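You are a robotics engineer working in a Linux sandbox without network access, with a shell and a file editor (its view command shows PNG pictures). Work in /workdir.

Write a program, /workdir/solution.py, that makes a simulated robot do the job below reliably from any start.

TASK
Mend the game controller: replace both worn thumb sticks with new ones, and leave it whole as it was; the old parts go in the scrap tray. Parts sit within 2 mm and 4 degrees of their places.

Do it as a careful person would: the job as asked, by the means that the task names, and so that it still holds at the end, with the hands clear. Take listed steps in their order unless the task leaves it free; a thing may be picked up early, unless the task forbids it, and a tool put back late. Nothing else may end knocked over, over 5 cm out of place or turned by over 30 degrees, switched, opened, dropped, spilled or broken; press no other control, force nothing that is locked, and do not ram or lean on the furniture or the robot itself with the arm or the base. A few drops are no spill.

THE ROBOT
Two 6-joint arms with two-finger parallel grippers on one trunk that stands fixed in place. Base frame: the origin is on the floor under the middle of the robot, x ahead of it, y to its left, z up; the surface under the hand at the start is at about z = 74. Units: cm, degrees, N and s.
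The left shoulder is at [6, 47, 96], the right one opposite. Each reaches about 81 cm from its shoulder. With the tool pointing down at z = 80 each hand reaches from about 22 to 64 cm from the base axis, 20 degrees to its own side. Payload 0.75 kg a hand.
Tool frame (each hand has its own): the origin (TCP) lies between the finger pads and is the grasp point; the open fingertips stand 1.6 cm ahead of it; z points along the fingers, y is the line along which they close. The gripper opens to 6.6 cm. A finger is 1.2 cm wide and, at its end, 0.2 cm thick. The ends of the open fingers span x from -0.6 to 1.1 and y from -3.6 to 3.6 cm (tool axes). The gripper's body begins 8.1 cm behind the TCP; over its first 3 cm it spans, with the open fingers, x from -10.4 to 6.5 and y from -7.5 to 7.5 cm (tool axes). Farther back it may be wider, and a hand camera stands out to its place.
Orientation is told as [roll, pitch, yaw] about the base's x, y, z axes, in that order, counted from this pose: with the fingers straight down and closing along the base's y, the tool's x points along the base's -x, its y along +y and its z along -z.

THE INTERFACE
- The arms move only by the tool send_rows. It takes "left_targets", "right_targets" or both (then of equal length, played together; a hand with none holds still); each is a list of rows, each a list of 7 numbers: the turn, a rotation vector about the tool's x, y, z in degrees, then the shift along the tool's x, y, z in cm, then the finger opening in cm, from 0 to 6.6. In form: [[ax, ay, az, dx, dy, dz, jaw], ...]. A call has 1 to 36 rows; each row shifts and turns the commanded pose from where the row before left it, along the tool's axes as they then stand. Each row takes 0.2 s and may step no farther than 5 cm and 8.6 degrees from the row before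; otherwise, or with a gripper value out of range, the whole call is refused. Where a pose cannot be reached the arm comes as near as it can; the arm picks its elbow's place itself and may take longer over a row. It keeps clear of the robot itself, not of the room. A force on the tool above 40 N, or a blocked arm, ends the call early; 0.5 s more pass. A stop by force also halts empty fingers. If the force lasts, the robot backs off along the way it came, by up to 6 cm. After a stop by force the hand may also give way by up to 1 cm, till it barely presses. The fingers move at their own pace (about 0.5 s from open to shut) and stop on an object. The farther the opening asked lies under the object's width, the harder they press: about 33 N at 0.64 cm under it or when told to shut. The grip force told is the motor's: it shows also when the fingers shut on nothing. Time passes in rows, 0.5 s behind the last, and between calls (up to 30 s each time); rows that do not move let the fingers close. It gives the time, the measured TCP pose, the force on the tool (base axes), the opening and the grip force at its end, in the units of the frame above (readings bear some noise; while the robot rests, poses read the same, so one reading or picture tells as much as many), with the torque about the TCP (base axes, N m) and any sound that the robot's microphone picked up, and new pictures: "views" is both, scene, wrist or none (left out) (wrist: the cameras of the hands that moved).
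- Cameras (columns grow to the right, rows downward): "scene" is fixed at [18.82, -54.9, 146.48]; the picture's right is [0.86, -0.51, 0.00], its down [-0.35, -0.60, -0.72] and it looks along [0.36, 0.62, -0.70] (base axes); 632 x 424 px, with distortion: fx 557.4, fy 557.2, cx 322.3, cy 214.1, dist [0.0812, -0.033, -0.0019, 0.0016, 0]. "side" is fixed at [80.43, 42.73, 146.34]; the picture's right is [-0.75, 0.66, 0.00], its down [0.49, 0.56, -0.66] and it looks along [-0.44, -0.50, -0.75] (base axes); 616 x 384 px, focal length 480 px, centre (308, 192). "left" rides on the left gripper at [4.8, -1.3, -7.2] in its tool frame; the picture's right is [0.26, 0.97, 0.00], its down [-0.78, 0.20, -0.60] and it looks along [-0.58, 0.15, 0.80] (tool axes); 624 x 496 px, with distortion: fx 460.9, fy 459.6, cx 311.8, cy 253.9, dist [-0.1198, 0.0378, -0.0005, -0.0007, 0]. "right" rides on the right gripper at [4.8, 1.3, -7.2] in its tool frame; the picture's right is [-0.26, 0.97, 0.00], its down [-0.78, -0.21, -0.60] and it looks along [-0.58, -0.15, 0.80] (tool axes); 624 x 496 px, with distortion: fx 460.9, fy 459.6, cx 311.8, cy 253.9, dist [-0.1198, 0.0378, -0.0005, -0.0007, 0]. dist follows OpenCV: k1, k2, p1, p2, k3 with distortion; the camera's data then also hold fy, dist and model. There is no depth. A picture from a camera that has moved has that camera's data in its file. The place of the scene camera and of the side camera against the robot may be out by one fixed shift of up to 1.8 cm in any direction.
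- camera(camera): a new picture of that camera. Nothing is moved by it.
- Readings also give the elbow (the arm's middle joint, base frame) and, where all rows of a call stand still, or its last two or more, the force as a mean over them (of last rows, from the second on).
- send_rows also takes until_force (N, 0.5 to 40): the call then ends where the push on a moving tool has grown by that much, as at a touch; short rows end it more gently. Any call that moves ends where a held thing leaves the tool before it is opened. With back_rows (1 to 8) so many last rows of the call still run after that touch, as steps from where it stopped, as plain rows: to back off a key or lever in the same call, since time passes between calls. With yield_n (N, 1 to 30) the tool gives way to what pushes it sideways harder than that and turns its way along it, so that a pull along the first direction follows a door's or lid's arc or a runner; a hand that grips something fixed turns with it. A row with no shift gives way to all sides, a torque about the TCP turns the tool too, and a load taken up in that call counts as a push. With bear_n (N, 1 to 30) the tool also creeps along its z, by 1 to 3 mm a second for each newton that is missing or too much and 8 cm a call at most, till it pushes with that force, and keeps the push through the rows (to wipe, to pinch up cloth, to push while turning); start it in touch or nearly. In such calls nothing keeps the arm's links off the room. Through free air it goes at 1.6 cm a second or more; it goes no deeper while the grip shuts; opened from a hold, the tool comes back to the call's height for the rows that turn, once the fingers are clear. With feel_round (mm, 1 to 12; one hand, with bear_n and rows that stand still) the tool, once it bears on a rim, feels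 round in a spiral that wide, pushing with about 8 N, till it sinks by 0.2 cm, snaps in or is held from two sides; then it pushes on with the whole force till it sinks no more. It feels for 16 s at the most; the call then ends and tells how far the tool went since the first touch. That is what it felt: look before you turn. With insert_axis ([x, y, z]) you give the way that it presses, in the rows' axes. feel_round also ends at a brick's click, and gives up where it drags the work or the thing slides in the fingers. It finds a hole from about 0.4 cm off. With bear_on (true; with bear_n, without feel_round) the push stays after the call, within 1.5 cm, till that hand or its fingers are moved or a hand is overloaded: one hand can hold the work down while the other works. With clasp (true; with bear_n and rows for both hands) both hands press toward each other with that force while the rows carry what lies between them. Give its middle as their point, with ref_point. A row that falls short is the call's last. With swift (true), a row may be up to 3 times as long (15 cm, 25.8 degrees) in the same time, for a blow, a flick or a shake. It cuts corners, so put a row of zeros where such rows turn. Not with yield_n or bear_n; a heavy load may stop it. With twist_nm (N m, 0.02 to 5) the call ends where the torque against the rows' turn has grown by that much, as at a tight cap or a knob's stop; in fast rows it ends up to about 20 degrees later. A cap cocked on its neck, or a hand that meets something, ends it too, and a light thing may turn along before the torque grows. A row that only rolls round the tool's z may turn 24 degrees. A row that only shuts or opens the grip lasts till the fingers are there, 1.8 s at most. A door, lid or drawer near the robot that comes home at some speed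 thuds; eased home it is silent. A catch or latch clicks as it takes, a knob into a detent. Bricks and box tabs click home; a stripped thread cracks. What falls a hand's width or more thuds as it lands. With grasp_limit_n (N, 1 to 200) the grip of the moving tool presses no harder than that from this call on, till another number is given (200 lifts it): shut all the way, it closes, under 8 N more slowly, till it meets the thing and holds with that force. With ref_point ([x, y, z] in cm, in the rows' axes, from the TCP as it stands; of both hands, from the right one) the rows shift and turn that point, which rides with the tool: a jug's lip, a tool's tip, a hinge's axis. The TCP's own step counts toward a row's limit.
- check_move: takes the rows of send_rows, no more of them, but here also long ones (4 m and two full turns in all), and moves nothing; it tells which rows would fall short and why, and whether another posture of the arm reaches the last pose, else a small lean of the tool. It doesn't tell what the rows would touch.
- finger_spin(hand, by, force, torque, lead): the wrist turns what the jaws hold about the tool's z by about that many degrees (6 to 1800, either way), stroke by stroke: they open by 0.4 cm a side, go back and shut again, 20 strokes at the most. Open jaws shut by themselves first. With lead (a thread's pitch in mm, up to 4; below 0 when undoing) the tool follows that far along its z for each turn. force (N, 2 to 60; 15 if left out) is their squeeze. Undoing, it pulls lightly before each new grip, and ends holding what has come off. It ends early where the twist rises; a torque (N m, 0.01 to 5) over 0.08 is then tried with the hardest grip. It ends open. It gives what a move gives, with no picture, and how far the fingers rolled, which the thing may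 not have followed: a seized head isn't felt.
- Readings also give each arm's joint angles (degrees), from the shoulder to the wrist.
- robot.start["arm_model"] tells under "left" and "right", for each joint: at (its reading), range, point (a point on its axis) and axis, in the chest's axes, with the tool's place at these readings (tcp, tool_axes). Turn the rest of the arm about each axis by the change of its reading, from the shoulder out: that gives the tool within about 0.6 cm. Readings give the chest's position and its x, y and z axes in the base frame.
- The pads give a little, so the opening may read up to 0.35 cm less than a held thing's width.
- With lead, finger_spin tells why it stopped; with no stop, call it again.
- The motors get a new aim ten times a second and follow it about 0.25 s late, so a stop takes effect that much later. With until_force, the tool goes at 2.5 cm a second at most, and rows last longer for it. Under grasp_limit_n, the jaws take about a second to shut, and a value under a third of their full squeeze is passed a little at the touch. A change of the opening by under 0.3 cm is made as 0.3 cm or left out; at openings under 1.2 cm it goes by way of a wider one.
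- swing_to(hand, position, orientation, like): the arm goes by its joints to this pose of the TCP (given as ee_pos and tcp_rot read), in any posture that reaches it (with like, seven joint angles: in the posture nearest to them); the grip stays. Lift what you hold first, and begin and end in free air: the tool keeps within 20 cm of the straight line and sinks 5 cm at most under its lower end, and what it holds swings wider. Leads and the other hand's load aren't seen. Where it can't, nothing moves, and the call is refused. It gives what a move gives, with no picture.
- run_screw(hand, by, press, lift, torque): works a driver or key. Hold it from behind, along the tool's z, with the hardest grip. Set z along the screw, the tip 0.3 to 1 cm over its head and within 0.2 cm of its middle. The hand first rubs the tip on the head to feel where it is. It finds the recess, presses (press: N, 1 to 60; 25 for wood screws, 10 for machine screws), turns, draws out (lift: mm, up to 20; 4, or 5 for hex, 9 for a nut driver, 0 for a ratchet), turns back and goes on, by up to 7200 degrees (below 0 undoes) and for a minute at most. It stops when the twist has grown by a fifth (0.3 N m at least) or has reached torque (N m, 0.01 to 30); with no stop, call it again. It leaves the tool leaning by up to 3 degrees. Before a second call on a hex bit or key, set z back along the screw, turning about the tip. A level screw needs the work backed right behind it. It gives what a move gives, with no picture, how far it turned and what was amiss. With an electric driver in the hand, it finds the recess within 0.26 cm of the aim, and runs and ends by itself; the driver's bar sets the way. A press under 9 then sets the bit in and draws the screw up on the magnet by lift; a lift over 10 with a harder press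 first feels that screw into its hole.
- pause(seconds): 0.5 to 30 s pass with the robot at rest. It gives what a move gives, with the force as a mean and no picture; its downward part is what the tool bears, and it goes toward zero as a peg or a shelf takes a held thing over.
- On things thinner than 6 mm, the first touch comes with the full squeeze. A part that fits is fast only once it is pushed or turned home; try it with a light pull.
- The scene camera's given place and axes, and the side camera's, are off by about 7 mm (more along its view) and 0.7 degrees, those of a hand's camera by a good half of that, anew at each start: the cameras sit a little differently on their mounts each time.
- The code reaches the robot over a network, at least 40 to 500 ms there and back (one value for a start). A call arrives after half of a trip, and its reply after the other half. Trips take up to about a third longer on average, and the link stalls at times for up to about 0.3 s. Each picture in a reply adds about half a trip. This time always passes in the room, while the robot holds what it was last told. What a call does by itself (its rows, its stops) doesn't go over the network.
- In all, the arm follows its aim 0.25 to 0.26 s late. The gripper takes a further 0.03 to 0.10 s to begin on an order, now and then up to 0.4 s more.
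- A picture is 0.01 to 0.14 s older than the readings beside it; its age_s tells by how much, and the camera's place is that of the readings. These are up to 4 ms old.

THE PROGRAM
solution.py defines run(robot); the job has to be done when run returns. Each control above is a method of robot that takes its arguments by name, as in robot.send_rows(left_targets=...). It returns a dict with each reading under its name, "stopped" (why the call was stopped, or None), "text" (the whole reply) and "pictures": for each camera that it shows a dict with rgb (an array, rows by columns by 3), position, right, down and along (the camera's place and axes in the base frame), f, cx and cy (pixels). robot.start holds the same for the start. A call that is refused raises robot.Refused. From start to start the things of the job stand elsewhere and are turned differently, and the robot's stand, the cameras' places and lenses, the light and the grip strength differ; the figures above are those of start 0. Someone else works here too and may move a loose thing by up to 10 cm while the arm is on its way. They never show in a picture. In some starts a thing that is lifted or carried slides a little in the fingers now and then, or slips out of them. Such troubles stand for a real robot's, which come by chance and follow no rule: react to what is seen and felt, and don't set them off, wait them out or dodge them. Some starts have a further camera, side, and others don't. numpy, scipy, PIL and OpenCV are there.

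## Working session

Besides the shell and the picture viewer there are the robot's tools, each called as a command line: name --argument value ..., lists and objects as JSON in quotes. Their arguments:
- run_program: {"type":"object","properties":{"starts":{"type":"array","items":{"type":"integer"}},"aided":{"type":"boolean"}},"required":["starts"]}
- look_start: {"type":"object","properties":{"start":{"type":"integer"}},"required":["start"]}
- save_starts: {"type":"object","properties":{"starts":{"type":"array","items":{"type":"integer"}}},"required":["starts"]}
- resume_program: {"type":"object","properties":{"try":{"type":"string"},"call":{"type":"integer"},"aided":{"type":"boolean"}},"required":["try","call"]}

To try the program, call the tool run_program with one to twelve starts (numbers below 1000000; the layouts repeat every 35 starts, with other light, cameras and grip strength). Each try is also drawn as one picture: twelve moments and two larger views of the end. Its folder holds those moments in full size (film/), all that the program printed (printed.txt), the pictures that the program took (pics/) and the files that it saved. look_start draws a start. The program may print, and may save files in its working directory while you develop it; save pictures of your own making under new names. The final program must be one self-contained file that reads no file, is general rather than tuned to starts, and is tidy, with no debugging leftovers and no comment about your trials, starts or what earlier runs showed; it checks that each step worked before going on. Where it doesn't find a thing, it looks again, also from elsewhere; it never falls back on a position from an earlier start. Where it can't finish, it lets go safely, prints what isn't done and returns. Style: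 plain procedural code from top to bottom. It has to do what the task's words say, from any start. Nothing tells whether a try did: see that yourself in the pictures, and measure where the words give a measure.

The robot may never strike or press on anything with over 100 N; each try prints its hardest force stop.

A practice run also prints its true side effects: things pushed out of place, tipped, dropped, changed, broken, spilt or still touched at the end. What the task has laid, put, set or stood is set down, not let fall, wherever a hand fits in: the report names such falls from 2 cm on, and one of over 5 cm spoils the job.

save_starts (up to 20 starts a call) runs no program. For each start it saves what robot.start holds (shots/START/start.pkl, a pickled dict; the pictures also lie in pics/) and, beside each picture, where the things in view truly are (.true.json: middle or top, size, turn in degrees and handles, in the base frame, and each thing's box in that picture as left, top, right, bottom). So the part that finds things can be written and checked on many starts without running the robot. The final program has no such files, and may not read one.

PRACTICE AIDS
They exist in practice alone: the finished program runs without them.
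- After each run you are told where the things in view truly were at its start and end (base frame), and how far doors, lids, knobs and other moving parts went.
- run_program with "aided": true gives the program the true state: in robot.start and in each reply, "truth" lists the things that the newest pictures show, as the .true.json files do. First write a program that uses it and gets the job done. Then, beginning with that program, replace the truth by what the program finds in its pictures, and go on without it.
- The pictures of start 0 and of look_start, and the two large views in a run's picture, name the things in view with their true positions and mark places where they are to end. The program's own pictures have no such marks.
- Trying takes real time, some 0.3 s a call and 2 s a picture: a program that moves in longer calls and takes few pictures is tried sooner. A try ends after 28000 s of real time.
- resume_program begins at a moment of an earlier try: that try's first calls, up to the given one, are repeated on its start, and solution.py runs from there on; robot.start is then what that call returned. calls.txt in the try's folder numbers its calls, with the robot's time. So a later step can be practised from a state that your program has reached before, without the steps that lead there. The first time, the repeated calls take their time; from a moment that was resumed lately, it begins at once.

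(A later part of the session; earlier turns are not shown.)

```bash
cd /workdir && cat src/c_parts.py src/d_mot.py src/e_look.py
```

```text
# ---------------------------------------------------------------- the parts
# Each part's origin is the middle of its underside. The controller's is under the middle of
# its faceplate, with x toward the four buttons and y away from the handles.

SEAT = {"controller": pose(), "plate": pose(z=1.4), "retainer": pose(0, -0.3, 1.33),
        "worn 1": pose(2.3, -0.3, 1.42), "worn 2": pose(-2.3, -0.3, 1.42),
        "new 1": pose(2.3, -0.3, 1.42), "new 2": pose(-2.3, -0.3, 1.42)}
WORN, NEW = ("worn 1", "worn 2"), ("new 1", "new 2")
STICKS = WORN + NEW
DIAMOND = ((0.8, 0), (-0.8, 0), (0, 0.8), (0, -0.8))


def plate_edges(z):
    cross = np.r_[outline(-5.295, 0.2, z + 0.1, 2, 0.69, 0.1, BRIGHTER), outline(-5.295, 0.2, z + 0.1, 0.69, 2, 0.1, BRIGHTER)]
    return np.concatenate([
        outline(0, 0, z, 14, 5.42, 1.625, (0, 0, -1)),
        cross[abs(cross[:, :2] - (-5.295, 0.2)).max(1) > 0.45],
        *(circle(x, -0.295, z, 1.135, BRIGHTER) for x in (-2.3, 2.3)),
        *(circle(5.28 + x, 0.19 + y, z + 0.12, 0.39, BRIGHTER) for x, y in DIAMOND),
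        *(outline(x, 1.673, z + 0.05, 0.78, 0.327, 0.16, BRIGHTER) for x in (-0.8, 0.8))])


def board_edges():
    return np.concatenate([
        outline(0, 0, 1.373, 13.46, 4.89, 1.35, (0.6, -1, 0.4)),
        outline(0, 1.688, 1.374, 0.99, 0.99, 0.02, (-0.6, 1, -0.4)),
        *(circle(end + x, 0.197 + y, 1.3, 0.315, (-1, 0, 0), step=0.15) for end in (-5.29, 5.29) for x, y in DIAMOND)])


def retainer_edges():
    return np.concatenate([
        outline(0, 0, 0.8, 8.37, 3.735, 0.245, (-1, 0, 0.4)),
        *(outline(x, 0, 0.8, 1.99, 1.99, 0.3, (1, 0, -0.3)) for x in (-2.3, 2.3))])


def stick_edges(base, cap):
    wall = (0, 0, -1)
    return np.concatenate([
        outline(0, 0, 0.5, 2.61, 2.41, 0.22, base, -1, 0.1), outline(0, 0, 0.5, 2.61, 2.41, 0.22, wall, 1, 0.1),
        outline(0, 0, 0, 2.61, 2.41, 0.22, base, 1, 0.1),
        circle(0, 0, 2.39, 0.92, cap, -1, 0.1), circle(0, 0, 2.07, 0.92, wall, 1, 0.1)])


# A stick's dome, stem and cap, from rings of these heights and radii.
ROUNDS = [np.concatenate([circle(0, 0, *ring, BRIGHTER, step=0.1)[:, :3] for ring in rings])
          for rings in (((0.8, 0.75), (1.02, 0.9), (1.27, 0.76), (1.5, 0.35)), ((1.5, 0.3), (2.07, 0.3)), ((2.07, 0.92), (2.39, 0.92)))]


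def wireframe(eye, length=2.5, width=2.5):
    """The edges of a tilted stick as seen from the eye: the outlines of its base's faces, its dome, its stem and its cap."""
    view = eye - (0, 0, 1)
    across = turn(lean_to(view))[:, :2]

    def flat(points):
        return np.float32((points - eye) @ across / ((eye - points) @ view)[:, None] * (view @ view))
    base = box(-length / 2, length / 2, -width / 2, width / 2, -0.07, 0.55)
    corners = box_points([base], 3)
    faces = [corners[corners[:, k] == side] for k in range(3) for side in base[:, k] if (eye[k] - side) * side > 0]
    pieces = [(face, 0.25, CHANGING) for face in faces] + list(zip(ROUNDS, (1.1, 1.8, 2.2), (BRIGHTER, BRIGHTER, CHANGING)))
    hulls = [points[cv2.convexHull(flat(points), returnPoints=False)[:, 0]] for points, *_ in pieces]
    rows = np.empty((0, 10))
    for hull, (_, z, colour) in zip(hulls, pieces):
        loop = np.r_[hull, hull[:1]]
        s = np.r_[0, np.cumsum(norm(np.diff(flat(loop), axis=0), axis=1))]
        points, ahead = (np.array([np.interp(np.arange(0.07, s[-1] - 0.01, 0.15) + ds, s, c) for c in loop.T]).T for ds in (0, 0.01))
        covers = [flat(other) for other, (_, height, shade) in zip(hulls, pieces)
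                  if abs(height - eye[2]) < abs(z - eye[2]) or height != z and shade is colour is BRIGHTER]
        fresh = norm(flat(points)[:, None] - flat(rows[:, :3]), axis=2).min(1, initial=1) > 0.12
        rows = np.vstack([rows, *([*p, *(q - p) / norm(q - p), *colour, 0] for p, q, uv in zip(points[fresh], ahead[fresh], flat(points[fresh]))
                                  if all(cv2.pointPolygonTest(cover, uv, True) < -0.04 for cover in covers))])
    return rows


def cap_edges(top, wall=-BRIGHTER):
    return np.concatenate([np.r_[circle(x, -0.3, 3.79, 0.92, top, -1, 0.1), circle(x, -0.3, 3.47, 0.92, wall, 1, 0.1)]
                           for x in (-2.3, 2.3)])


def tray_edges():
    return np.r_[outline(0, 0, 2.8, 13, 13, 1, (-1, 1, 0), -1), outline(0, 0, 0, 13, 13, 1, (-1, 1, 0), 1)]


def kind_of(name):
    return name.split()[0]


# The colour weights round a stick's base and round its cap.
STICK_COLOURS = {"new": ((0.5, 0.5, -1), (0.5, 0.5, -1)), "worn": ((1, 0, -1), (1, -2, 0)), "worn on board": ((-1, 1, 0), (-1, 0, 0))}
EDGES = {"controller": plate_edges(2.5), "board": board_edges(), "plate": plate_edges(1.1), "retainer": retainer_edges(),
         "tray": tray_edges(), "caps on plate": cap_edges((-1.5, 0, 1.5)), "caps on retainer": cap_edges((1, 0, -1)),
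         "new caps": cap_edges((1, 0, -1), (1, 0, -1)), **{kind: stick_edges(*colours) for kind, colours in STICK_COLOURS.items()}}
LARGE = ("controller", "plate", "board", "tray")
KNOB = [box(-0.9, 0.9, -0.6, 0.6, 2.1, 2.39), box(-0.6, 0.6, -0.9, 0.9, 2.1, 2.39), box(-0.7, 0.7, -0.7, 0.7, 0.55, 1.3)]
STICK = [box(-1.3, 1.3, -1.2, 1.2, 0, 0.5), *KNOB]
SOLID = {"plate": [box(-7, 7, -2.7, 2.7, 0, 1.1)], "retainer": [box(-4.2, 4.2, -1.9, 1.9, 0, 0.8)], "new": STICK, "worn": STICK,
         "controller": [box(-7, 7, -2.7, 3.1, 0, 1.8), box(-7.4, -3.6, -7.9, -2.7, 0, 2.2), box(3.6, 7.4, -7.9, -2.7, 0, 2.2)],
         "tray": [box(-6.5, 6.5, -6.5, 6.5, -1, 0), box(-6.5, -6.1, -6.5, 6.5, 0, 2.8), box(6.1, 6.5, -6.5, 6.5, 0, 2.8),
                  box(-6.5, 6.5, -6.5, -6.1, 0, 2.8), box(-6.5, 6.5, 6.1, 6.5, 0, 2.8)]}

# The fingertips' height on a part, the opening to come with, and the opening once it is gripped.
# The bridge is the web between the two openings of the plate or the retainer.
GRIP = {"controller": (0.6, 6.6, 5.37), "plate": (0.5, 6.6, 5.32), "retainer": (0.35, 5.0, 3.61),
        "new": (0.95, 4.4, 1.69), "worn": (0.95, 4.4, 1.69), "plate bridge": (0.65, 4.2, 2.28), "retainer bridge": (0.4, 4.2, 2.45)}
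HOLD = pose(5.7, -5, 1.0, 105, -40, 10)

# How far a part rises from its seat before it meets the sticks' caps, and its room round them.
GATE = {"plate": (0.97, 0.11), "retainer": (1.33, 0.06)}

# How a part stands out from the mat: colour weights, the height of that colour, its least and
# greatest extent, and the turns that its outline leaves open.
PATCH = {"controller": ((0, 0, 1), 2.5, (4.5, 12), (7, 16), (0, 180)), "plate": ((0, 0, 1), 1.1, (4.5, 12), (7, 16), (0, 180)),
         "retainer": ((0.5, 0, -0.5), 0.8, (3, 7), (5, 10), (0,)), "tray": ((0.5, -0.5, 0), 2, (11, 11), (16, 16), (0,)),
         "new": ((0, -0.7, 0.7), 1, (1.6, 1.6), (3.8, 5), (0, 90)), "worn": ((-0.6, 0, 0), 0.5, (1.8, 2), (3.8, 5), (0, 90))}


# ---------------------------------------------------------------- moving
# A joint rests off its aim by a steady sag, and sticks until the aim has crossed its play. Each
# row's aim leads by both, so that the hand moves straight. Both are learnt from the readings.

PLAY = np.array([0.22, 0.8, 0.42, 0.25, 0.2, 0.25])
STIFFNESS = np.array([430.0, 430, 430, 110, 110, 110])


def note(reply):
    S["reply"] = reply
    for hand in HANDS:
        roll, pitch, yaw = (turn(v) for v in np.diag(reply[hand + "_tcp_rot"]))
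        S[hand]["read"] = frame(yaw @ pitch @ roll @ TIP[:3, :3], reply[hand + "_ee_pos"]) @ TIP


def listen(reply):
    """What the microphone picked up. Each snap is a part that has caught, each pop one that has come loose."""
    heard = "".join(line for line in reply["text"].splitlines() if "heard" in line)
    S["caught"] += heard.count("snap") - heard.count("pop")
    return heard


def read(hand):
    return S[hand]["read"]


def where(hand, G=None):
    """The hand's pose, corrected by the tilt that its camera has shown."""
    G = read(hand) if G is None else G
    return frame(S[hand]["tilt"] @ G[:3, :3], G[:3, 3])


def opening(hand):
    return S["reply"][hand + "_gripper_width"]


def push(hand):
    return S["reply"][hand + "_contact_force"][2]


def between(hand, A, B, step):
    """Poses from A to B, turning the way round that keeps the wrist off its stop."""
    first, last = (turn([0, 0, -yaw_of(T)]) @ lean_of(T) for T in (A, B))
    paths = []
    for extra in (0, -360, 360):
        yaw = wrap(yaw_of(B) - yaw_of(A)) + extra
        n = int(max(norm(B[:3, 3] - A[:3, 3]) / step, (abs(yaw) + norm(last - first)) / 6)) + 1
        paths.append([frame(turn([0, 0, yaw_of(A) + t * yaw]) @ turn(first + t * (last - first)),
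                            A[:3, 3] + t * (B[:3, 3] - A[:3, 3])) for t in np.arange(1, n + 1) / n])
        spins = [posture(hand, G)[1][5] for G in [A, *paths[-1]]]
        if abs(np.diff(spins)).max() < 270:
            return paths[-1]
    return paths[0]


def send(hand, aims, **options):
    """Play rows through the aims. Gives what was heard."""
    arm, rows, heard = S[hand], [], ""
    for aim in aims:
        d = gap(arm["aim"], aim)
        n = int(max(norm(d[:3]) / 8, norm(d[3:]) / 4)) + 1
        for k in range(n):
            after = moved(arm["aim"], d / n)
            row = TIP @ inv(arm["aim"]) @ after @ inv(TIP)
            rows.append([*map(float, rotvec(row)), *map(float, row[:3, 3]), arm["jaw"]])
            arm["aim"] = after
    for k in range(0, len(rows), 36):
        reply = S["robot"].send_rows(**{hand + "_targets": rows[k:k + 36]}, **options)
        note(reply)
        heard += listen(reply)
        trace(hand, reply)  #DEV
        if "feel_round" not in options and (reply["stopped"] or "out of reach" in reply["text"]):
            for h in HANDS if reply["stopped"] else [hand]:
                S[h]["aim"] = read(h)
            return heard + " stopped"
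    return heard


def bend(hand, G, force):
    """How far the aim must lead the hand for it to push down with this force."""
    twists = posture(hand, G)[2]
    return twists @ (np.degrees(twists[5]) * -force / STIFFNESS)


def move(hand, *path, step=2.5, touching=False, flowing=False):
    """Take the hand along a path of poses, halting at each unless it is flowing. Gives what was heard."""
    arm = S[hand]
    G = read(hand)
    angles, side, aims = posture(hand, G)[1], arm["side"], []
    for target in path:
        for G in between(hand, G, frame(arm["tilt"].T @ target[:3, :3], target[:3, 3]), step):
            before = angles
            _, angles, twists = posture(hand, G)
            side = np.clip(side + wrap(angles - before) / 0.08, -1, 1)
            aims.append(moved(G, twists @ (arm["sag"] + arm["play"] * side)))
        if not flowing or target is path[-1]:
            aims.append(aims[-1])
    heard = send(hand, aims)
    arm["side"], arm["miss"] = side, np.zeros(6)
    if not touching and "stopped" not in heard:
        lead = arm["sag"] + arm["play"] * side
        if arm.pop("lost", False) or norm(G[:3, 3] - read(hand)[:3, 3]) > 0.9:
            arm["aim"] = moved(read(hand), twists @ lead)
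        error = wrap(posture(hand, arm["aim"])[1] - posture(hand, read(hand))[1]) - lead
        error = np.clip(error, -1, 1) * (abs(side) == 1)
        arm["sag"] = np.clip(arm["sag"] + 0.4 * error, -2.5, 2.5)
        arm["play"] = np.clip(arm["play"] + 0.15 * error * side, 0.3 * PLAY, 1.8 * PLAY)
    report(hand, path[-1], heard)  #DEV
    return heard


def approach(hand, G, stroke):
    """Come to G from below (stroke > 0) or above. Every joint ends sliding the same way each
    time, so the end place repeats to half a millimetre, and its miss is led the next time."""
    arm = S[hand]
    goal = frame(arm["tilt"].T @ G[:3, :3], G[:3, 3])
    twists = posture(hand, goal)[2]
    back = np.linalg.lstsq(twists, [0, 0, 0, 0, 0, stroke], rcond=0.02)[0]
    arm["side"] = np.where(back < -0.05, -1, 1)
    back, play = arm["side"] * np.maximum(abs(back), 0.4), arm["side"] * arm["play"]
    leads = [-back - play] * 3 + [play - back * t for t in (1, 0.75, 0.5, 0.25, 0, 0)]
    heard = send(hand, [moved(goal, arm["miss"] + twists @ (arm["sag"] + lead)) for lead in leads])
    arm["miss"] = arm["miss"] + [0.2, 0.2, 0.4, 0.5, 0.5, 0.5] * np.clip(gap(where(hand), G), -0.5, 0.5)
    report(hand, G, heard)  #DEV
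    return heard


def slide(hand, dz):
    """Go on up or down from the present aim."""
    n = int(abs(dz) / 0.4) + 1
    return send(hand, [raised(S[hand]["aim"], dz * min(k / n, 1)) for k in range(1, n + 2)])


def shove(hand, force):
    """Add to the hand's downward push."""
    A, d = S[hand]["aim"], bend(hand, read(hand), force)
    return send(hand, [moved(A, d * k / 3) for k in (1, 2, 3, 3)])


def feel(force, width):
    """The left hand bears on its part and feels round for the opening. That moves its aim, and may
    end the other hand's push, so the aims are then reckoned anew from the readings."""
    axis = -TIP[:3, :3] @ where("left")[2, :3]
    before = push("right")
    heard = send("left", [S["left"]["aim"]] * 4, bear_n=force, feel_round=width, insert_axis=axis.tolist())
    for hand in HANDS if push("right") < before - 8 else ["left"]:
        G = read(hand)
        S[hand].update(aim=moved(G, posture(hand, G)[2] @ S[hand]["sag"] + bend(hand, G, push(hand))), lost=True)
    return heard


def set_jaw(hand, jaw, **options):
    S[hand]["jaw"] = jaw
    return send(hand, [S[hand]["aim"]] * 3, **options)


# ---------------------------------------------------------------- looking

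CELL = 0.25
GRID = np.stack(np.meshgrid(np.arange(14, 84, CELL), np.arange(-44, 52, CELL), TABLE, indexing="ij"), -1)[:, :, 0]


def take_picture(hand):
    reply = S["robot"].camera(camera=hand)
    listen(reply)
    S["truth"] = reply  #DEV
    if "heard" in reply["text"]: say("HEARD AT PICTURE", reply["text"])  #DEV
    return dict(reply["pictures"][hand], hand=hand, read=read(hand), jaw=opening(hand))


def eye_of(picture):
    return where(picture["hand"], picture["read"]) @ S[picture["hand"]]["eye"]


def fingers_in(picture):
    return [(inv(S[picture["hand"]]["eye"]), B) for B in finger_boxes(picture["jaw"])]


def find_fingers(picture):
    """Measure where a hand's camera truly sits, from the fingers in its picture."""
    T, edges = inv(camera_pose(picture)) @ picture["read"], finger_edges(picture["jaw"])
    grid = np.arange(-1.2, 1.21, 0.15)
    poses = [T @ frame(p=(x, y, z)) for x in grid for y in grid for z in grid]
    T = poses[edge_scores(picture, poses, edges[::3], 3.5).argmax()]
    T, good, count = fit(picture, T, edges, radii=(10, 6, 3, 3), spread=(0.17, 0.17, 0.17, 1, 1, 1))
    say("FINGERS", good, count, inv(T)[:3, 3])  #DEV
    return inv(T), good / max(count, 1)


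def patch_of(picture, T):
    """The picture's log brightness on a square of 2 cm round the origin of T."""
    x, y = np.mgrid[-1:1:60j, -1:1:60j]
    points = carry(inv(eye_of(picture)) @ T, np.stack([x, y, 0 * x], -1))
    return sample(log_image(picture), project(picture, points)).mean(2)


def is_blue(picture, T):
    """Whether the stick at T, in camera axes, has a new one's colour."""
    points = carry(T, [[(0, 0, 2.3), *((x, y, 0.3) for x in (-0.9, 0.9) for y in (-0.9, 0.9))]])
    return np.max(sample(log_image(picture), project(picture, points)) @ (-1, 0, 1)) > 0.35


def scan(picture, kind, guess, reach, twist, others, solids=()):
    """The pose within reach and twist of the guess that agrees best with the picture's gradients, and how well."""
    to_eye = inv(eye_of(picture))
    T, edges, own, blur = to_eye @ guess, EDGES[kind], KNOB if kind in STICK_COLOURS else (), 3
    if own and tilt_of(guess) > 18:
        edges, own, blur = wireframe(inv(T)[:3, 3]), (), 1.5
    seen = edges[showing(picture, T, edges, [*solids, *((T, B) for B in own)])]
    grid = np.linspace(-reach, reach, 2 * int(reach / 0.2) + 1)
    places = np.stack(np.meshgrid(grid, grid, 0), -1).reshape(-1, 3) + guess[:3, 3]
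    for other, G in others:
        places = places[(norm(places[:, :2] - G[:2, 3], axis=1) > 2.2) | (other != kind_of(kind))]
    if not reach or len(seen) < 30 or not len(places):
        return 0, guess
    poses = np.repeat([[frame(turn([0, 0, a]) @ guess[:3, :3]) for a in np.arange(-twist, twist + 1, 4)]], len(places), 0)
    poses[:, :, :3, 3] = places[:, None]
    poses = poses.reshape(-1, 4, 4)
    scores = edge_scores(picture, to_eye @ poses, seen[::len(seen) // 80 + 1], blur)
    return scores.max(), poses[scores.argmax()]


def fit_tilted(picture, T, sides, solids):
    """Fit a tilted stick, whose outline changes as the fit turns it. From afar, a toppled one may only turn on the table."""
    up, spread = (eye_of(picture) @ T)[2, :3] ** 2, (4, 4, 4, 0.5, 0.5, 0.5)
    if T[2, 3] > 25 and toppled(eye_of(picture) @ T):
        spread = *0.2 + 3 * up, *1 - 0.7 * up
    for reach in (0.2, 0.1):
        radius = int(reach * picture["f"] / T[2, 3]) + 1
        T, good, count = fit(picture, T, wireframe(inv(T)[:3, 3], *sides), solids, (), (radius, radius, 2), spread)
    return T, good, count


def match(picture, kind, guess, reach, twist, others, spread):
    """Fit a part within reach and twist of the guess. Gives a score up to 1, the points that fit, and the pose."""
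    to_eye = inv(eye_of(picture))
    solids = fingers_in(picture) + [(to_eye @ G, B) for other, G in others for B in SOLID[other]]
    T = to_eye @ scan(picture, kind, guess, reach, twist, others, solids * (reach < 5))[1]
    edges, own = EDGES[kind], KNOB if kind in STICK_COLOURS else ()
    if own and tilt_of(guess) > 18:
        fits = [fit_tilted(picture, T, sides, solids) for sides in ((2.64, 2.39), (2.39, 2.64))]
        edges, own = wireframe(inv(fits[0][0])[:3, 3]), ()  #DEV
    else:
        fits = [fit(picture, T, edges, solids, own, spread=spread)]
    while kind in LARGE and len(fits) < 3 and fits[-1][1] < 0.8 * fits[-1][2]:
        fits.append(fit(picture, fits[-1][0], edges, solids, own, (16, 12, 8, 5, 3), spread))
    T, good, count = max(fits, key=lambda f: f[1] / max(f[2], 50))
    shown(picture, kind, edges, T, solids, own, fits, reach)  #DEV
    wrong_colour = kind in STICK_COLOURS and is_blue(picture, T) != (kind == "new")
    T = eye_of(picture) @ T
    wrong_side = toppled(T) != toppled(guess) or tilt_of(T) > 140 and patch_of(picture, T).std() > 0.1
    return 0 if wrong_colour or wrong_side else good / max(count, 50), good, T


def best_match(picture, kind, guesses, *search):
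    kinds = ("worn", "worn on board") if kind == "worn" and "plate" not in S["fitted"] else (kind,)
    return max((match(picture, kind, guess, *search) for kind in kinds for guess in guesses), key=lambda m: m[0])


def locate(picture, kind, guess, reach=0.0, twist=0, turns=(0,), others=(), askew=0, strict=False):
    """Find a part near the guess, or one of its turns. others are the (kind, pose) that may hide it, askew is how
    far from level it may be. The controller and the tray, lying level, also show the hand's true tilt."""
    lean = askew or (4 if kind in LARGE else 0.5)
    spread = (0.1, 0.1, 2, 1, 1, 0.03) if "caps" in kind else (lean, lean, 8, 3, 3, 1)
    score, good, T = best_match(picture, kind, [guess @ pose(yaw=a) for a in turns], reach, twist, others, spread)
    if score < 0.55 or strict and (score < 0.75 or good < 100 or abs(T[2, 3] - TABLE) > 3.5):
        return None
    arm, before = S[picture["hand"]], inv(eye_of(picture)) @ T
    telling = good > 140 and not askew and (kind in ("controller", "board") or kind == "tray" and score > 0.94)
    if telling and min(tilt_of(T), tilt_of(turn(-lean_of(T)) @ arm["tilt"])) < 8:
        arm["tilt"] = turn(-lean_of(T) * min(1, 22 / norm(before[:3, 3]))) @ arm["tilt"]
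    return eye_of(picture) @ before


def busy_spots(picture, x, y):
    """The places near x, y that show a stick's breadth of detail, the plainest to see first."""
    points = carry(inv(eye_of(picture)), GRID + (0, 0, 1.2))
    uv = project(picture, points)
    detail = np.minimum(sample(norm(np.dstack(gradients(picture, 1.5)), axis=2), uv), 0.12)
    worth = cv2.GaussianBlur(detail, (0, 0), 1.0 / CELL) - cv2.GaussianBlur(detail, (0, 0), 2.5 / CELL)
    peaks = (worth == cv2.dilate(worth, np.ones((9, 9)))) & (worth > 0.005) & inside(picture, uv, 20)
    peaks &= norm(GRID[..., :2] - (x, y), axis=2) < 11
    peaks[peaks] = ~hidden(points[peaks], [(T, B + box(-0.25, 0.25, -0.25, 0.25, -0.25, 0)) for T, B in fingers_in(picture)])
    return GRID[peaks][np.argsort(-worth[peaks])]


def stick_at(picture, kind, spot, others):
    """The best match of a stick round a spot: upright, leaning, on its side or on its cap."""
    guesses = []
    for count, attitudes in ((2, [pose(z=z, yaw=a) for z in (1.2, 3.2) for a in range(0, 90, 15)]),
                             (1, [pose(z=3, yaw=a, pitch=25) @ pose(yaw=b) for a in range(0, 360, 60) for b in (0, 30, 60)]),
                             (4, [pose(z=1.2, yaw=a, pitch=101) for a in range(0, 360, 12)]),
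                             (1, [pose(z=1.2, yaw=a, pitch=180) for a in range(40, 130, 12)])):
        scans = [scan(picture, kind, pose(*spot) @ A @ pose(z=-1.1), 1.3, 0, others) for A in attitudes]
        guesses += [T for _, T in sorted(scans, key=lambda s: -s[0])[:count]]
    return best_match(picture, kind, guesses, 0, 0, others, (15, 15, 15, 3, 3, 1))


def fallen_parts(picture, kind, x, y, yaw, others):
    """A list of the part that has fallen near x, y, however it has come to lie. It is empty if none is there."""
    if kind in STICK_COLOURS:
        spots = [spot for spot in busy_spots(picture, x, y) if all(norm((spot - G[:3, 3])[:2]) > 1.5 for _, G in others)]
        S["spots"] = spots  #DEV
        score, T = 0, pose()
        for spot in spots[:8]:
            if score < 0.8:
                score, T = max((score, T), stick_at(picture, kind, spot, others)[::2], key=lambda m: m[0])
    else:
        lies = ((0, 0, 0), (2.5, 0, 0), (1.5, 14, 0), (1.5, -14, 0), (1, 0, 24), (1, 0, -24))
        guesses = [pose(x, y, TABLE + z, yaw + a, pitch, roll) for z, pitch, roll in lies for a in range(-48, 49, 8)]
        score, _, T = best_match(picture, kind, guesses, 7, 0, others, (15, 15, 15, 3, 3, 1))
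    say("   FALLEN", kind, "%.2f" % score, show(T)); truth(kind[:3], "face", r=S["truth"]); keep(picture, kind, x, y, yaw, others)  #DEV
    S["last"] = score, T, 0  #DEV
    least = 0.8 if tilt_of(T) > 140 else 0.7
    return [T] if score > least and T[0, 3] < S["far"][cells(T[None, :3, 3])[1]] else []


def look(picture, kind, guess, reach=0.4, twist=0, **options):
    """Find a part near the guess, searching wider if need be. Gives None if it is not there."""
    T = locate(picture, kind, guess, reach, twist, **options)
    for dz in (0, 0.7, -0.7):
        if T is None:
            T = locate(picture, kind, raised(guess, dz), reach + 1.4, twist + 8, **options)
    return T


def laid_flat(picture, z):
    """The picture on the grid at height z: its log colour against the mat's, where it shows the mat,
    and where the blue mat beside it. The mat is the warmest wide patch that this camera has seen."""
    uv = project(picture, carry(inv(eye_of(picture)), GRID + (0, 0, z)))
    colour, visible = sample(log_image(picture), uv), inside(picture, uv)
    red, blue = colour[..., 0] - colour[..., 1], colour[..., 2] - colour[..., 1]
    plain, arm = visible & (abs(red + blue) < 0.15) & (colour[..., 1] > 4.5), S[picture["hand"]]
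    counts, warmths = np.histogram((red - blue)[plain], np.arange(0, 0.62, 0.02))
    peaks = (counts > 600) & (counts >= np.roll(counts, 1)) & (counts >= np.roll(counts, -1))
    arm["warmth"] = np.max(warmths[:-1][peaks] + 0.01, initial=arm.get("warmth", 0.12))
    brown = plain & (abs(red - blue - arm["warmth"]) < 0.08)
    if brown.sum() < 200:
        return 0 * colour, brown, brown
    colour = (colour - np.median(colour[brown], axis=0)) * visible[..., None]
    lit = colour[..., 1] > -0.55
    return colour, brown & lit & (np.ptp(colour, axis=2) < 0.07), lit & (colour[..., 2] - colour[..., 0] > 0.7)


def sightings(picture, kind):
    """All parts of a kind that the picture shows lying on the table."""
    weights, z, least, most, turns = PATCH[kind]
    colour, mat, blue_mat = laid_flat(picture, z)
    ground, tried, found = mat | blue_mat, [], []
    for threshold in np.arange(0.1, 0.6, 0.06):
        mask = (colour @ weights > threshold).astype(np.uint8)
        for contour in cv2.findContours(mask, cv2.RETR_LIST, cv2.CHAIN_APPROX_SIMPLE)[0]:
            middle, sides, angle = cv2.minAreaRect(contour[:, :, ::-1].copy())
            size = np.sort(sides) * CELL
            guess = pose(*GRID[0, 0, :2] + np.array(middle) * CELL, TABLE, angle + 90 * (sides[0] < sides[1]))
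            if np.any(size < least) or np.any(size > most) or any(apart(guess, T) < 1 for T in tried):
                continue
            tried.append(guess)
            ring = carry(guess, outline(0, 0, 0, *size[::-1] + 3, 1, BRIGHTER)[:, :3])
            if ground[cells(ring)].mean() > 0.3:
                T = locate(picture, kind, guess, 0.8, 44 if 90 in turns else 4, turns, strict=True)
                if T is not None and all(apart(T, other) > 2 for other in found):
                    found.append(T)
    return found


def cells(points):
    return tuple(np.clip(np.round((points[:, :2] - GRID[0, 0, :2]) / CELL), 0, np.array(GRID.shape[:2]) - 1).astype(int).T)
```

```bash
cd /workdir && cat src/f_plan.py src/h_job.py
```

```text
# ---------------------------------------------------------------- planning
# S["lying"] holds the poses of the things on the table, S["fitted"] the names of the parts in
# the controller, S["mat"] where the table has been seen free. An ease of zero is good; at -2
# the hand touches something or the arm is at a limit.

STAND = [(np.eye(4), box(-20, 19, -80, 80, 0, 86)), (np.eye(4), box(-20, 17.5, -80, 80, 0, 89))]
WORK_YAWS = (-102, -110, -92)
REST = {"left": pose(34, 35, TABLE + 25, 80, 20), "right": pose(34, -35, TABLE + 25, -80, 20)}


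def place_of(name):
    return S["lying"]["controller"] @ SEAT[name] if name in S["fitted"] else S["lying"].get(name)


def solids_of(name, T):
    parts = S["fitted"] if name == "controller" else ()
    return [(T, B) for B in SOLID[kind_of(name)]] + [solid for part in parts for solid in solids_of(part, T @ SEAT[part])]


def points_of(name, T):
    return carry(T, box_points(SOLID[kind_of(name)], 1.2))


def solids(*without):
    return [solid for name, T in S["lying"].items() if name not in without for solid in solids_of(name, T)]


def in_tray(name):
    return abs((inv(S["lying"]["tray"]) @ S["lying"][name])[:2, 3]).max() < 5.5


def holder(W):
    return [(W @ HOLD, B) for B in hand_boxes(3.0)]


def depth(mask):
    """How far each cell lies inside the mask, small holes aside."""
    mask = cv2.morphologyEx(mask.astype(np.uint8), cv2.MORPH_CLOSE, np.ones((7, 7)))
    return cv2.distanceTransform(np.pad(mask, 1), cv2.DIST_L2, 5)[1:-1, 1:-1] * CELL


def map_table(mat, blue_mat):
    """Keep how far each cell lies inside the mat, and how far ahead the table is free."""
    for name, T in S["lying"].items():
        points = carry(inv(T), GRID)[..., :2]
        for B in SOLID[kind_of(name)]:
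            mat = mat | np.all((points > B[0, :2] - 2) & (points < B[1, :2] + 2), axis=2)
    S["mat"] = depth(mat)
    far = np.max(GRID[..., 0] * (depth(mat | blue_mat) > 1.5), axis=0, initial=50)
    S["far"] = cv2.erode(far[None], np.ones((1, 17)))[0]


def ease(hand, G, jaw, obstacles, margin=2.5):
    """The least of a hand pose's margins: to the arm's limits, to the robot's stand and the obstacles, and
    to whatever stands leaning back beyond the free table."""
    span, angles, _ = posture(hand, frame(S[hand]["tilt"].T @ G[:3, :3], G[:3, 3]))
    least = min(60.6 - span, (-9 - angles[1]) / 2.5, (120 - abs(angles[3])) / 8, (angles[4] - 2) / 8, (126 - angles[4]) / 5,
                (175 - abs(angles[5])) / 8) - margin
    if least < -2:
        return least
    points = carry(G, hand_points(jaw))
    ahead = np.min(S["far"][cells(points)[1]] + 0.5 * (points[:, 2] - TABLE) - points[:, 0])
    room = clearance(points, STAND + obstacles) - 0.5
    return min(least, ahead, room, 4 * room)


def choose(options, score):
    """An early option that scores well, else the first that scores zero, else the best. Gives its score too."""
    best = None, -99
    for n, option in enumerate(options):
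        value = score(option)
        if value > best[1] + 0.1:
            best = option, value
        if best[1] >= max(0, 0.5 - n / 200):
            break
    return best


def free_spots(name, near, yaws, obstacles, hands=("left",)):
    """Poses within the hands' reach where a part has mat and room around it, the nearest first."""
    points = points_of(name, pose())
    places = GRID[::6, ::6, :2][S["mat"][::6, ::6] > 3]
    for hand in hands:
        places = places[norm(places - SHOULDER[hand][:2], axis=1) < 64]
    for x, y in places[np.argsort(norm(places - near[:2, 3], axis=1))]:
        for yaw in yaws:
            T = pose(x, y, near[2, 3], yaw)
            placed = carry(T, points)
            if S["mat"][cells(placed)].min() > 2 and clearance(placed, obstacles) > 2.5:
                yield T


def fitting_grip(name, twist=0):
    return pose(0, 0, GRIP[kind_of(name)][0], 180 + twist, 20)


def openings(name, grip):
    """The fingers' opening before and after they close on a part in this grip."""
    return GRIP[name + " bridge" if name in GATE and abs(grip[0, 1]) > 0.7 else kind_of(name)][1:]


def carrying_grips(name):
    """The usual ways to grip a lying part. A toppled stick is taken by its base, best with the hand
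    leaning toward its cap, or else end to end."""
    T, z = S["lying"][name], GRIP[kind_of(name)][0]
    if toppled(T):
        by_base = [pose(z=0.25, pitch=lean - tilt_of(T)) @ pose(z=-0.35, yaw=yaw) for lean in (35, 10, -15, -38) for yaw in (0, 180)]
        return by_base + [pose(z=1.2, pitch=-90) @ pose(z=-0.2, yaw=yaw, pitch=lean) for lean in (15, -15, 38, -38) for yaw in (90, -90)]
    pitches, yaws = ((20, 35), range(0, 360, 30)) if name in STICKS else ((20, 35, 0, -20), (180, 0))
    return [pose(0, 0, z + 0.15 * (pitch > 20), yaw, pitch) for pitch in pitches for yaw in yaws]


def cramped_grips(name):
    """Further ways to grip a part that lies close to something, or at the edge of the hands' reach."""
    if name in GATE:
        middle = pose(0, SEAT["new 1"][1, 3] - SEAT[name][1, 3], GRIP[name + " bridge"][0])
        return [middle @ pose(yaw=yaw) @ pose(-pitch / 80, pitch=pitch) for pitch in (20, 0, -20) for yaw in (90, -90)]
    if name in STICKS and not toppled(S["lying"][name]):
        return [pose(0, 0, GRIP["new"][0] + 0.15, yaw, pitch) for pitch in (15, 35, -20, -35) for yaw in range(0, 360, 15)]
    return []


def carrying_ease(hand, name, grip, A, B, obstacles, allowance=0):
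    """The ease of taking a part from A to B in one grip. The allowance makes up for a cramped start."""
    jaw, width = openings(name, grip)
    end = (41 - max(tilt_of(A @ grip), tilt_of(B @ grip))) / 3
    if end > -2:
        end = min(end, ease(hand, B @ grip, min(jaw, width + 1.5), obstacles))
    least = end if end < -2 else min(end, ease(hand, A @ grip, jaw, obstacles))
    if least < -2:
        return least - 3
    start = raised(A @ grip, 5)
    way = between(hand, start, raised(B @ grip, 5), 3)
    least = min(least, 27 - len(way), *(ease(hand, G, jaw, obstacles) for G in [start, *way[::-2]]))
    return least if least < -2 else min(least + allowance, end)


def plan_shift(name, spots, grips=()):
    """A hand, a grip and one of the spots to carry a lying part to, and their ease."""
    T, around = S["lying"][name], solids(name)
    obstacles = {"left": around + (holder(S["lying"]["controller"]) if S["holding"] else []), "right": around}
    takes, best = [], -99
    for group in [grips] if grips else [carrying_grips(name), cramped_grips(name)]:
        if best < -1:
            takes += [(hand, grip, min(ease(hand, above(T @ grip, dz), openings(name, grip)[0], obstacles[hand]) for dz in (0, 5)))
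                      for hand in HANDS for grip in group]
            best = max(value for *_, value in takes)
    if best < -2:
        return None, best
    allowance = max(0, 0.5 - best)
    takes = [(hand, grip) for hand, grip, value in takes if value + allowance >= 0]
    return choose(((hand, grip, spot) for spot in spots for hand, grip in takes),
                  lambda o: carrying_ease(o[0], name, o[1], T, o[2], obstacles[o[0]], allowance))


def plan_fitting(name, T, W, twists=(0, -15, 15, -30)):
    """A grip on a part at T and the seat to press it into, and their ease. A stick fits either way round."""
    turns = [(twist, flip) for twist in twists for flip in (0, 180)] if name in NEW else [(0, 0)]
    options = [(fitting_grip(name, twist + flip), SEAT[name] @ pose(yaw=flip)) for twist, flip in turns]
    obstacles = solids(name, "controller") + holder(W)
    return choose(options, lambda o: carrying_ease("left", name, o[0], T, W @ o[1], obstacles))


def work_ease(W):
    """The ease of holding the controller at W and working on it."""
    obstacles = solids("controller", *NEW)
    return min(ease("right", W @ HOLD, 5.5, obstacles, 3), (20 - abs(wrap(yaw_of(W) + 100))) / 10,
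               *(ease("left", W @ SEAT[name] @ fitting_grip(name), 6.6, obstacles, 4.5) for name in WORN))


def plan_work():
    """Where the controller is to lie for the work."""
    W = S["lying"]["controller"]
    spots = free_spots("controller", W, WORK_YAWS, solids("controller", *NEW))
    return W if work_ease(W) >= -0.5 else choose(spots, work_ease)[0]


# ---------------------------------------------------------------- taking the controller apart

def pop():
    """Pull a gripped part harder, a little at a time, till its catches let go. Give up if it binds,
    so that the controller rises with it: at once the first time, later with each new try."""
    start, caught = where("left"), S["caught"]
    move("left", raised(start, 0.2), step=0.1, touching=True)
    for _ in range(16):
        check_load("left")
        rise = where("left")[2, 3] - start[2, 3]
        bound = S["caught"] == len(S["fitted"]) and push("left") < -6.5
        if bound and rise > min(0.3 + 0.3 * S["tries"], 1.3):
            break
        if S["caught"] < caught or rise > 1.0 and not bound:
            say("   POP", _, gap(start, where("left"))[3:], "pop" * (S["caught"] < caught))  #DEV
            return
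        slide("left", 0.25)
    raise Trouble(f"the {S['left']['load']} does not come loose")


def stir(radius):
    """Circle the fingertips ever wider by turning the hand about its wrist."""
    aim = S["left"]["aim"]
    wrist = carry(aim, (0.36, 0, 21.55))
    turns = [turn(np.degrees((0.1 + radius * t) / 21.55) * np.array([np.cos(20 * t), np.sin(20 * t), 0])) for t in np.linspace(0, 1, 32)]
    send("left", [frame(R, wrist - R @ wrist) @ aim for R in turns] + [aim] * 2)


def caps_stayed(before, after, W, lift):
    """Whether both caps look as they did in their seats, rather than lifted with the part."""
    for name in WORN:
        cap = W @ SEAT[name] @ pose(z=2.39)
        pattern = patch_of(before, cap)[12:-12, 12:-12]
        seated, lifted = (cv2.matchTemplate(patch_of(after, raised(cap, dz)), pattern, cv2.TM_CCOEFF_NORMED).max() for dz in (0, lift))
        say("   CAP", name, seated, lifted)  #DEV
        if lifted > seated:
            return False
    return True


def thread_up(name):
    """Lift the loosened plate or retainer past the caps, which only just fit its openings."""
    gate, room = GATE[name]
    W = S["lying"]["controller"]
    move("left", placing("left", raised(W @ SEAT[name], 0.5)), step=0.3, touching=True)
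    for attempt in range(20):
        before = look_at_load("left")
        seen = look(before, "caps on " + name, W, 0.2)
        W = W if seen is None else seen
        off = inv(W @ SEAT[name]) @ load_of("left")
        say("   UP", attempt, show(off), seen is None)  #DEV
        if attempt and max(abs(off[0, 3]), abs(off[1, 3]) + 2.3 * abs(off[1, 0])) < room * (1 + attempt / 5):
            slide("left", gate + 0.5 - off[2, 3])
            for radius in (0.2, 0.3):
                say("   TRY", show(inv(W @ SEAT[name]) @ load_of("left")))  #DEV
                if (inv(W @ SEAT[name]) @ load_of("left"))[2, 3] < gate + 0.2:
                    stir(radius)
            lift = (inv(W @ SEAT[name]) @ load_of("left"))[2, 3] - gate
            if lift > 0.2:
                slide("left", 0.9 - lift)
                after = take_picture("left")
                lift = (inv(W @ SEAT[name]) @ load_of("left"))[2, 3] - gate
                say("   PASS", lift); truth("worn", "game")  #DEV
                if lift > 0.5 and caps_stayed(before, after, W, lift):
                    slide("left", 3.0 - gate - lift)
                    return
        approach("left", placing("left", raised(W @ SEAT[name], gate - 0.22)), gate / 2)
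    raise Trouble(f"the {name} does not pass the caps")


def take_off(name):
    """Pull a part off the controller and lay it on the mat."""
    if name not in S["fitted"]:
        return
    hold()
    W, grip = S["lying"]["controller"], fitting_grip(name)
    obstacles = solids("controller") + holder(W)
    near = level(S["lying"]["tray"], W[2, 3]) if name in WORN else W @ pose(-18, 0)
    spots = free_spots(name, near, yaw_of(W) + np.array([0, -30, 15, -60, -85]), solids() + holder(W))
    spot, value = choose(spots, lambda T: carrying_ease("left", name, grip, W @ SEAT[name], T, obstacles))
    say("PARK", name, show(spot), value)  #DEV
    if value < -2:
        raise Trouble(f"there is no room for the {name}")
    grasp("left", name, grip)
    if S.get("loosened") != name:
        pop()
    S["loosened"] = name
    if name in GATE:
        thread_up(name)
    S["fitted"].remove(name)
    S["caught"] = int(np.clip(S["caught"], 0, len(S["fitted"])))
    S["lying"][name] = spot
    look_at_load("left")
    set_down("left", spot)


# ---------------------------------------------------------------- putting it together

# The height of a fitted part's top, and the opening with which the fingertips press on it.
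TOP = {"new": (2.39, 0), "retainer": (0.8, 3.0), "plate": (1.1, 4.4)}

# How high over its seat a part is lined up.
HOVER = {"new": 0.45, "retainer": 2.1, "plate": 1.9}


def press_home(caught):
    """Push harder till so many parts have caught, then ease off. Gives whether they have."""
    for _ in range(9):
        if S["caught"] < caught and push("left") < 32:
            shove("left", 4)
            say("   PUSH", S["reply"]["left_contact_force"], S["caught"])  #DEV
    shove("left", 2 - push("left"))
    return S["caught"] >= caught


def press_in(name, seat):
    """Line the held part up over its seat, feel it in and press till it snaps."""
    W, in_place = S["lying"]["controller"], name in S["fitted"]
    hover, stroke = (0.4, -0.35) if in_place else (HOVER[kind_of(name)], -0.8)
    for attempt in range(7):
        picture = look_at_load("left")
        if name == "plate":
            seen = look(picture, "new caps", W, 0.2) if in_place else None
        else:
            seen = see(picture, "controller", W, hiding=[(kind_of(name), load_of("left"))])
        W = W if seen is None else seen
        off = inv(W @ seat) @ load_of("left")
        say("   OFF", show(off), seen is None)  #DEV
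        if attempt and abs(off[:2, 3]).max() < (0.15 if in_place else 0.06):
            break
        approach("left", placing("left", raised(W @ seat, hover)), stroke)
    S["lying"]["controller"] = W
    caught = S["caught"] + 1
    slide("left", -off[2, 3] - 0.3)
    say("   DOWN", show(inv(W @ seat) @ load_of("left")))  #DEV
    for _ in range(3):
        if S["caught"] >= caught:
            break
        feel(10, 3)
        look_at_load("left")
        off = inv(W @ seat) @ load_of("left")
        say("   FELT", show(off), S["caught"]); truth("face", "retain", "new", "game")  #DEV
        if off[2, 3] < 0.5:
            break
    return press_home(caught)


def press_on(name):
    """Press with the fingertips on a part that lies in its place."""
    top, jaw = TOP[kind_of(name)]
    S["left"]["jaw"] = 4.4
    G = inspect() @ SEAT[name] @ pose(0.45 * (name in NEW), 0, top + 0.2, 180, 20)
    say("AGAIN", name)  #DEV
    travel("left", raised(G, 2), jaw)
    come_to("left", raised(G, 0.4), 0.25)
    lower("left")
    press_home(len(S["fitted"]))
    take_picture("left"); truth("face", "retain", "new", "game")  #DEV
    move("left", raised(G, 3), step=0.8)


def square_up(name):
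    """Grip a part that lies askew in its place, and press it in straight."""
    say("SQUARE", name)  #DEV
    grasp("left", name, fitting_grip(name))
    press_in(name, SEAT[name])
    release("left", 4.8)
    inspect()
    truth("face", "retain", "new", "game")  #DEV


def make_fast():
    """If a fitted part has not caught, or was heard to come loose again, work on one after the other till it has."""
    sticks = [name for name in NEW if name in S["fitted"]]
    uppermost = [name for name in ("plate", "retainer") if name in S["fitted"]][:1] or sticks
    for remedy, names in ((press_on, uppermost), (square_up, uppermost), (press_on, sticks)):
        for name in names:
            if S["caught"] < len(S["fitted"]):
                hold()
                remedy(name)
    if S["caught"] < len(S["fitted"]):
        raise Trouble("a part lies loose in the controller")
    S["caught"] = len(S["fitted"])


def put_on(name):
    """Fetch a part from the mat and snap it into the controller."""
    if name in S["fitted"]:
        return make_fast()
    W = S["lying"]["controller"]
    lay_ready(name, W, holder(W))
    hold()
    W = S["lying"]["controller"]
    (grip, seat), value = plan_fitting(name, S["lying"][name], W)
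    say("FIT", name, show(grip), value)  #DEV
    grasp("left", name, grip)
    carry_over("left", W @ seat)
    for _ in range(2):
        snapped = press_in(name, seat)
        threaded = name in GATE and (inv(S["lying"]["controller"] @ seat) @ load_of("left"))[2, 3] < 0.7
        if snapped or threaded:
            break
    else:
        raise Trouble(f"the {name} does not snap in")
    S["fitted"].add(name)
    del S["lying"][name]
    release("left", 4.8)
    say("   HOME", show(inv(W @ seat) @ where("left")))  #DEV
    inspect()
    truth("face", "retain", "new", "game")  #DEV
    make_fast()


# ---------------------------------------------------------------- the job

def begin(robot):
    S.update(robot=robot, left={}, right={}, lying={}, fitted={"plate", "retainer", *WORN}, holding=False,
             missed=set(), fallen=set(), caught=4, far=np.full(GRID.shape[1], 50.0))
    note(robot.start)
    for hand in HANDS:
        arm = S[hand]
        arm.update(aim=read(hand), jaw=6.6, load=None, tilt=np.eye(3), side=np.zeros(6), sag=np.zeros(6), miss=np.zeros(6), play=PLAY)


def measure_cameras():
    """Measure each hand's camera against its fingers, against another background if need be."""
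    for hand in HANDS:
        S[hand]["eye"], quality = find_fingers(take_picture(hand))
        for place in SWEEP[hand][:3]:
            if quality < 0.7:
                S[hand]["eye"], quality = find_fingers(view_from_above(hand, *place))


def tray_spots():
    tray = S["lying"]["tray"]
    for x, y in ((2.2, 2.2), (-2.2, -2.2), (2.2, -2.2), (-2.2, 2.2)):
        if all(apart(tray @ pose(x, y), S["lying"][name]) > 4 for name in WORN):
            yield from (level(tray @ pose(x, y, 0, yaw), tray[2, 3] + 0.4) for yaw in range(0, 360, 45))


def tray_view(picture, spot):
    """Where to hold a stick, turned as at its spot, for the hand's camera to see most of the tray."""
    hand, tray = picture["hand"], S["lying"]["tray"]

    def worth(T):
        G = placing(hand, T)
        seen = showing(picture, inv(G @ S[hand]["eye"]) @ tray, EDGES["tray"], fingers_in(picture))
        return min(seen.sum(), 120) - 2 * apart(T, spot) + 50 * min(0, ease(hand, G, 2.0, solids(S[hand]["load"])))
    return max((frame(spot[:3, :3], carry(tray, (x, y, 4.6))) for x in range(-8, 9, 2) for y in range(-8, 9, 2)), key=worth)


def scrap(name):
    """Set a worn stick down in the tray, handing it on across the mat if need be."""
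    if in_tray(name):
        return
    let_go()
    plan, value = plan_in_stages(name, tray_spots, range(0, 360, 90))
    if value < -2:
        raise Trouble(f"there is no way to get the {name} into the tray")
    hand, grip, spot = plan
    say("SCRAP", name, hand, show(grip), show(spot), value)  #DEV
    use(hand)
    grasp(hand, name, grip)
    tray = S["lying"]["tray"]
    carry_over(hand, tray_view(look_at_load(hand), spot))
    say("   VIEW", show(inv(tray) @ where(hand)), showing(dict(look_at_load(hand)), inv(where(hand) @ S[hand]["eye"]) @ tray, EDGES["tray"], fingers_in(dict(hand=hand, jaw=1.69))).sum())  #DEV
    seen = find(hand, "tray", tray, 2.5, 4)
    set_down(hand, level(seen @ inv(tray) @ spot, seen[2, 3] + 0.4))


def put_back():
    """Lay the controller where it was found."""
    make_fast()
    let_go()
    W, home = S["lying"]["controller"], S["home"]
    free = clearance(points_of("controller", home), solids("controller")) > 0.5
    if free and (apart(W, home) > 2.5 or twisted(W, home) > 15):
        shift("controller", *plan_shift("controller", [home]))
    if S["caught"] < len(S["fitted"]):
        raise Trouble("a part of the controller came loose")


def recover():
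    """After a mishap: set down what a hand still holds, let go, and look for what was missed."""
    for hand in HANDS:
        name = S[hand]["load"]
        if name in S["fitted"]:
            lower(hand)
            release(hand)
            let_go()
        elif name:
            set_down(hand, S["lying"][name])
        elif (hand == "left" or not S["holding"]) and where(hand)[2, 3] < TABLE + 8:
            release(hand)
    if S["tries"] > 1:
        let_go()
    for name in S["missed"] - S["fallen"]:
        search(name)
    for name in list(S["fallen"]):
        retrieve(name)


def withdraw():
    """Set down what is still held, let go and take the hands clear."""
    for hand in HANDS:
        if S[hand]["load"]:
            lower(hand)
            release(hand)
    let_go()
    for hand in HANDS:
        travel(hand, REST[hand], 6.6)


def attempt(step, *arguments):
    """Do a step; after a mishap, put things right and try it again. Gives whether it was done."""
    for tries in range(10):
        S["tries"] = tries
        try:
            if tries and step is not withdraw:
                recover()
            step(*arguments)
            return True
        except (Trouble, S["robot"].Refused) as trouble:
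            print(f"Trouble: {trouble}.")
            say("TROUBLE", trouble); take_picture("left"); truth("")  #DEV
    return False


STEPS = [("measure the hand cameras", measure_cameras), ("find the parts", survey),
         *((f"take the {name} off", take_off, name) for name in ("plate", "retainer", *WORN)),
         *((f"put the {name} on", put_on, name) for name in (*NEW, "retainer", "plate")),
         *((f"put the {name} in the tray", scrap, name) for name in WORN), ("put the controller back", put_back)]


def run(robot):
    begin(robot)
    for n, (_, *step) in enumerate(STEPS):
        if not attempt(*step):
            print("Not done:", "; ".join(words for words, *_ in STEPS[n:]))
            break
    else:
        print("Both thumb sticks are replaced, and the worn ones are in the scrap tray.")
    if not attempt(withdraw):
        print("Not done: take the hands clear")
```

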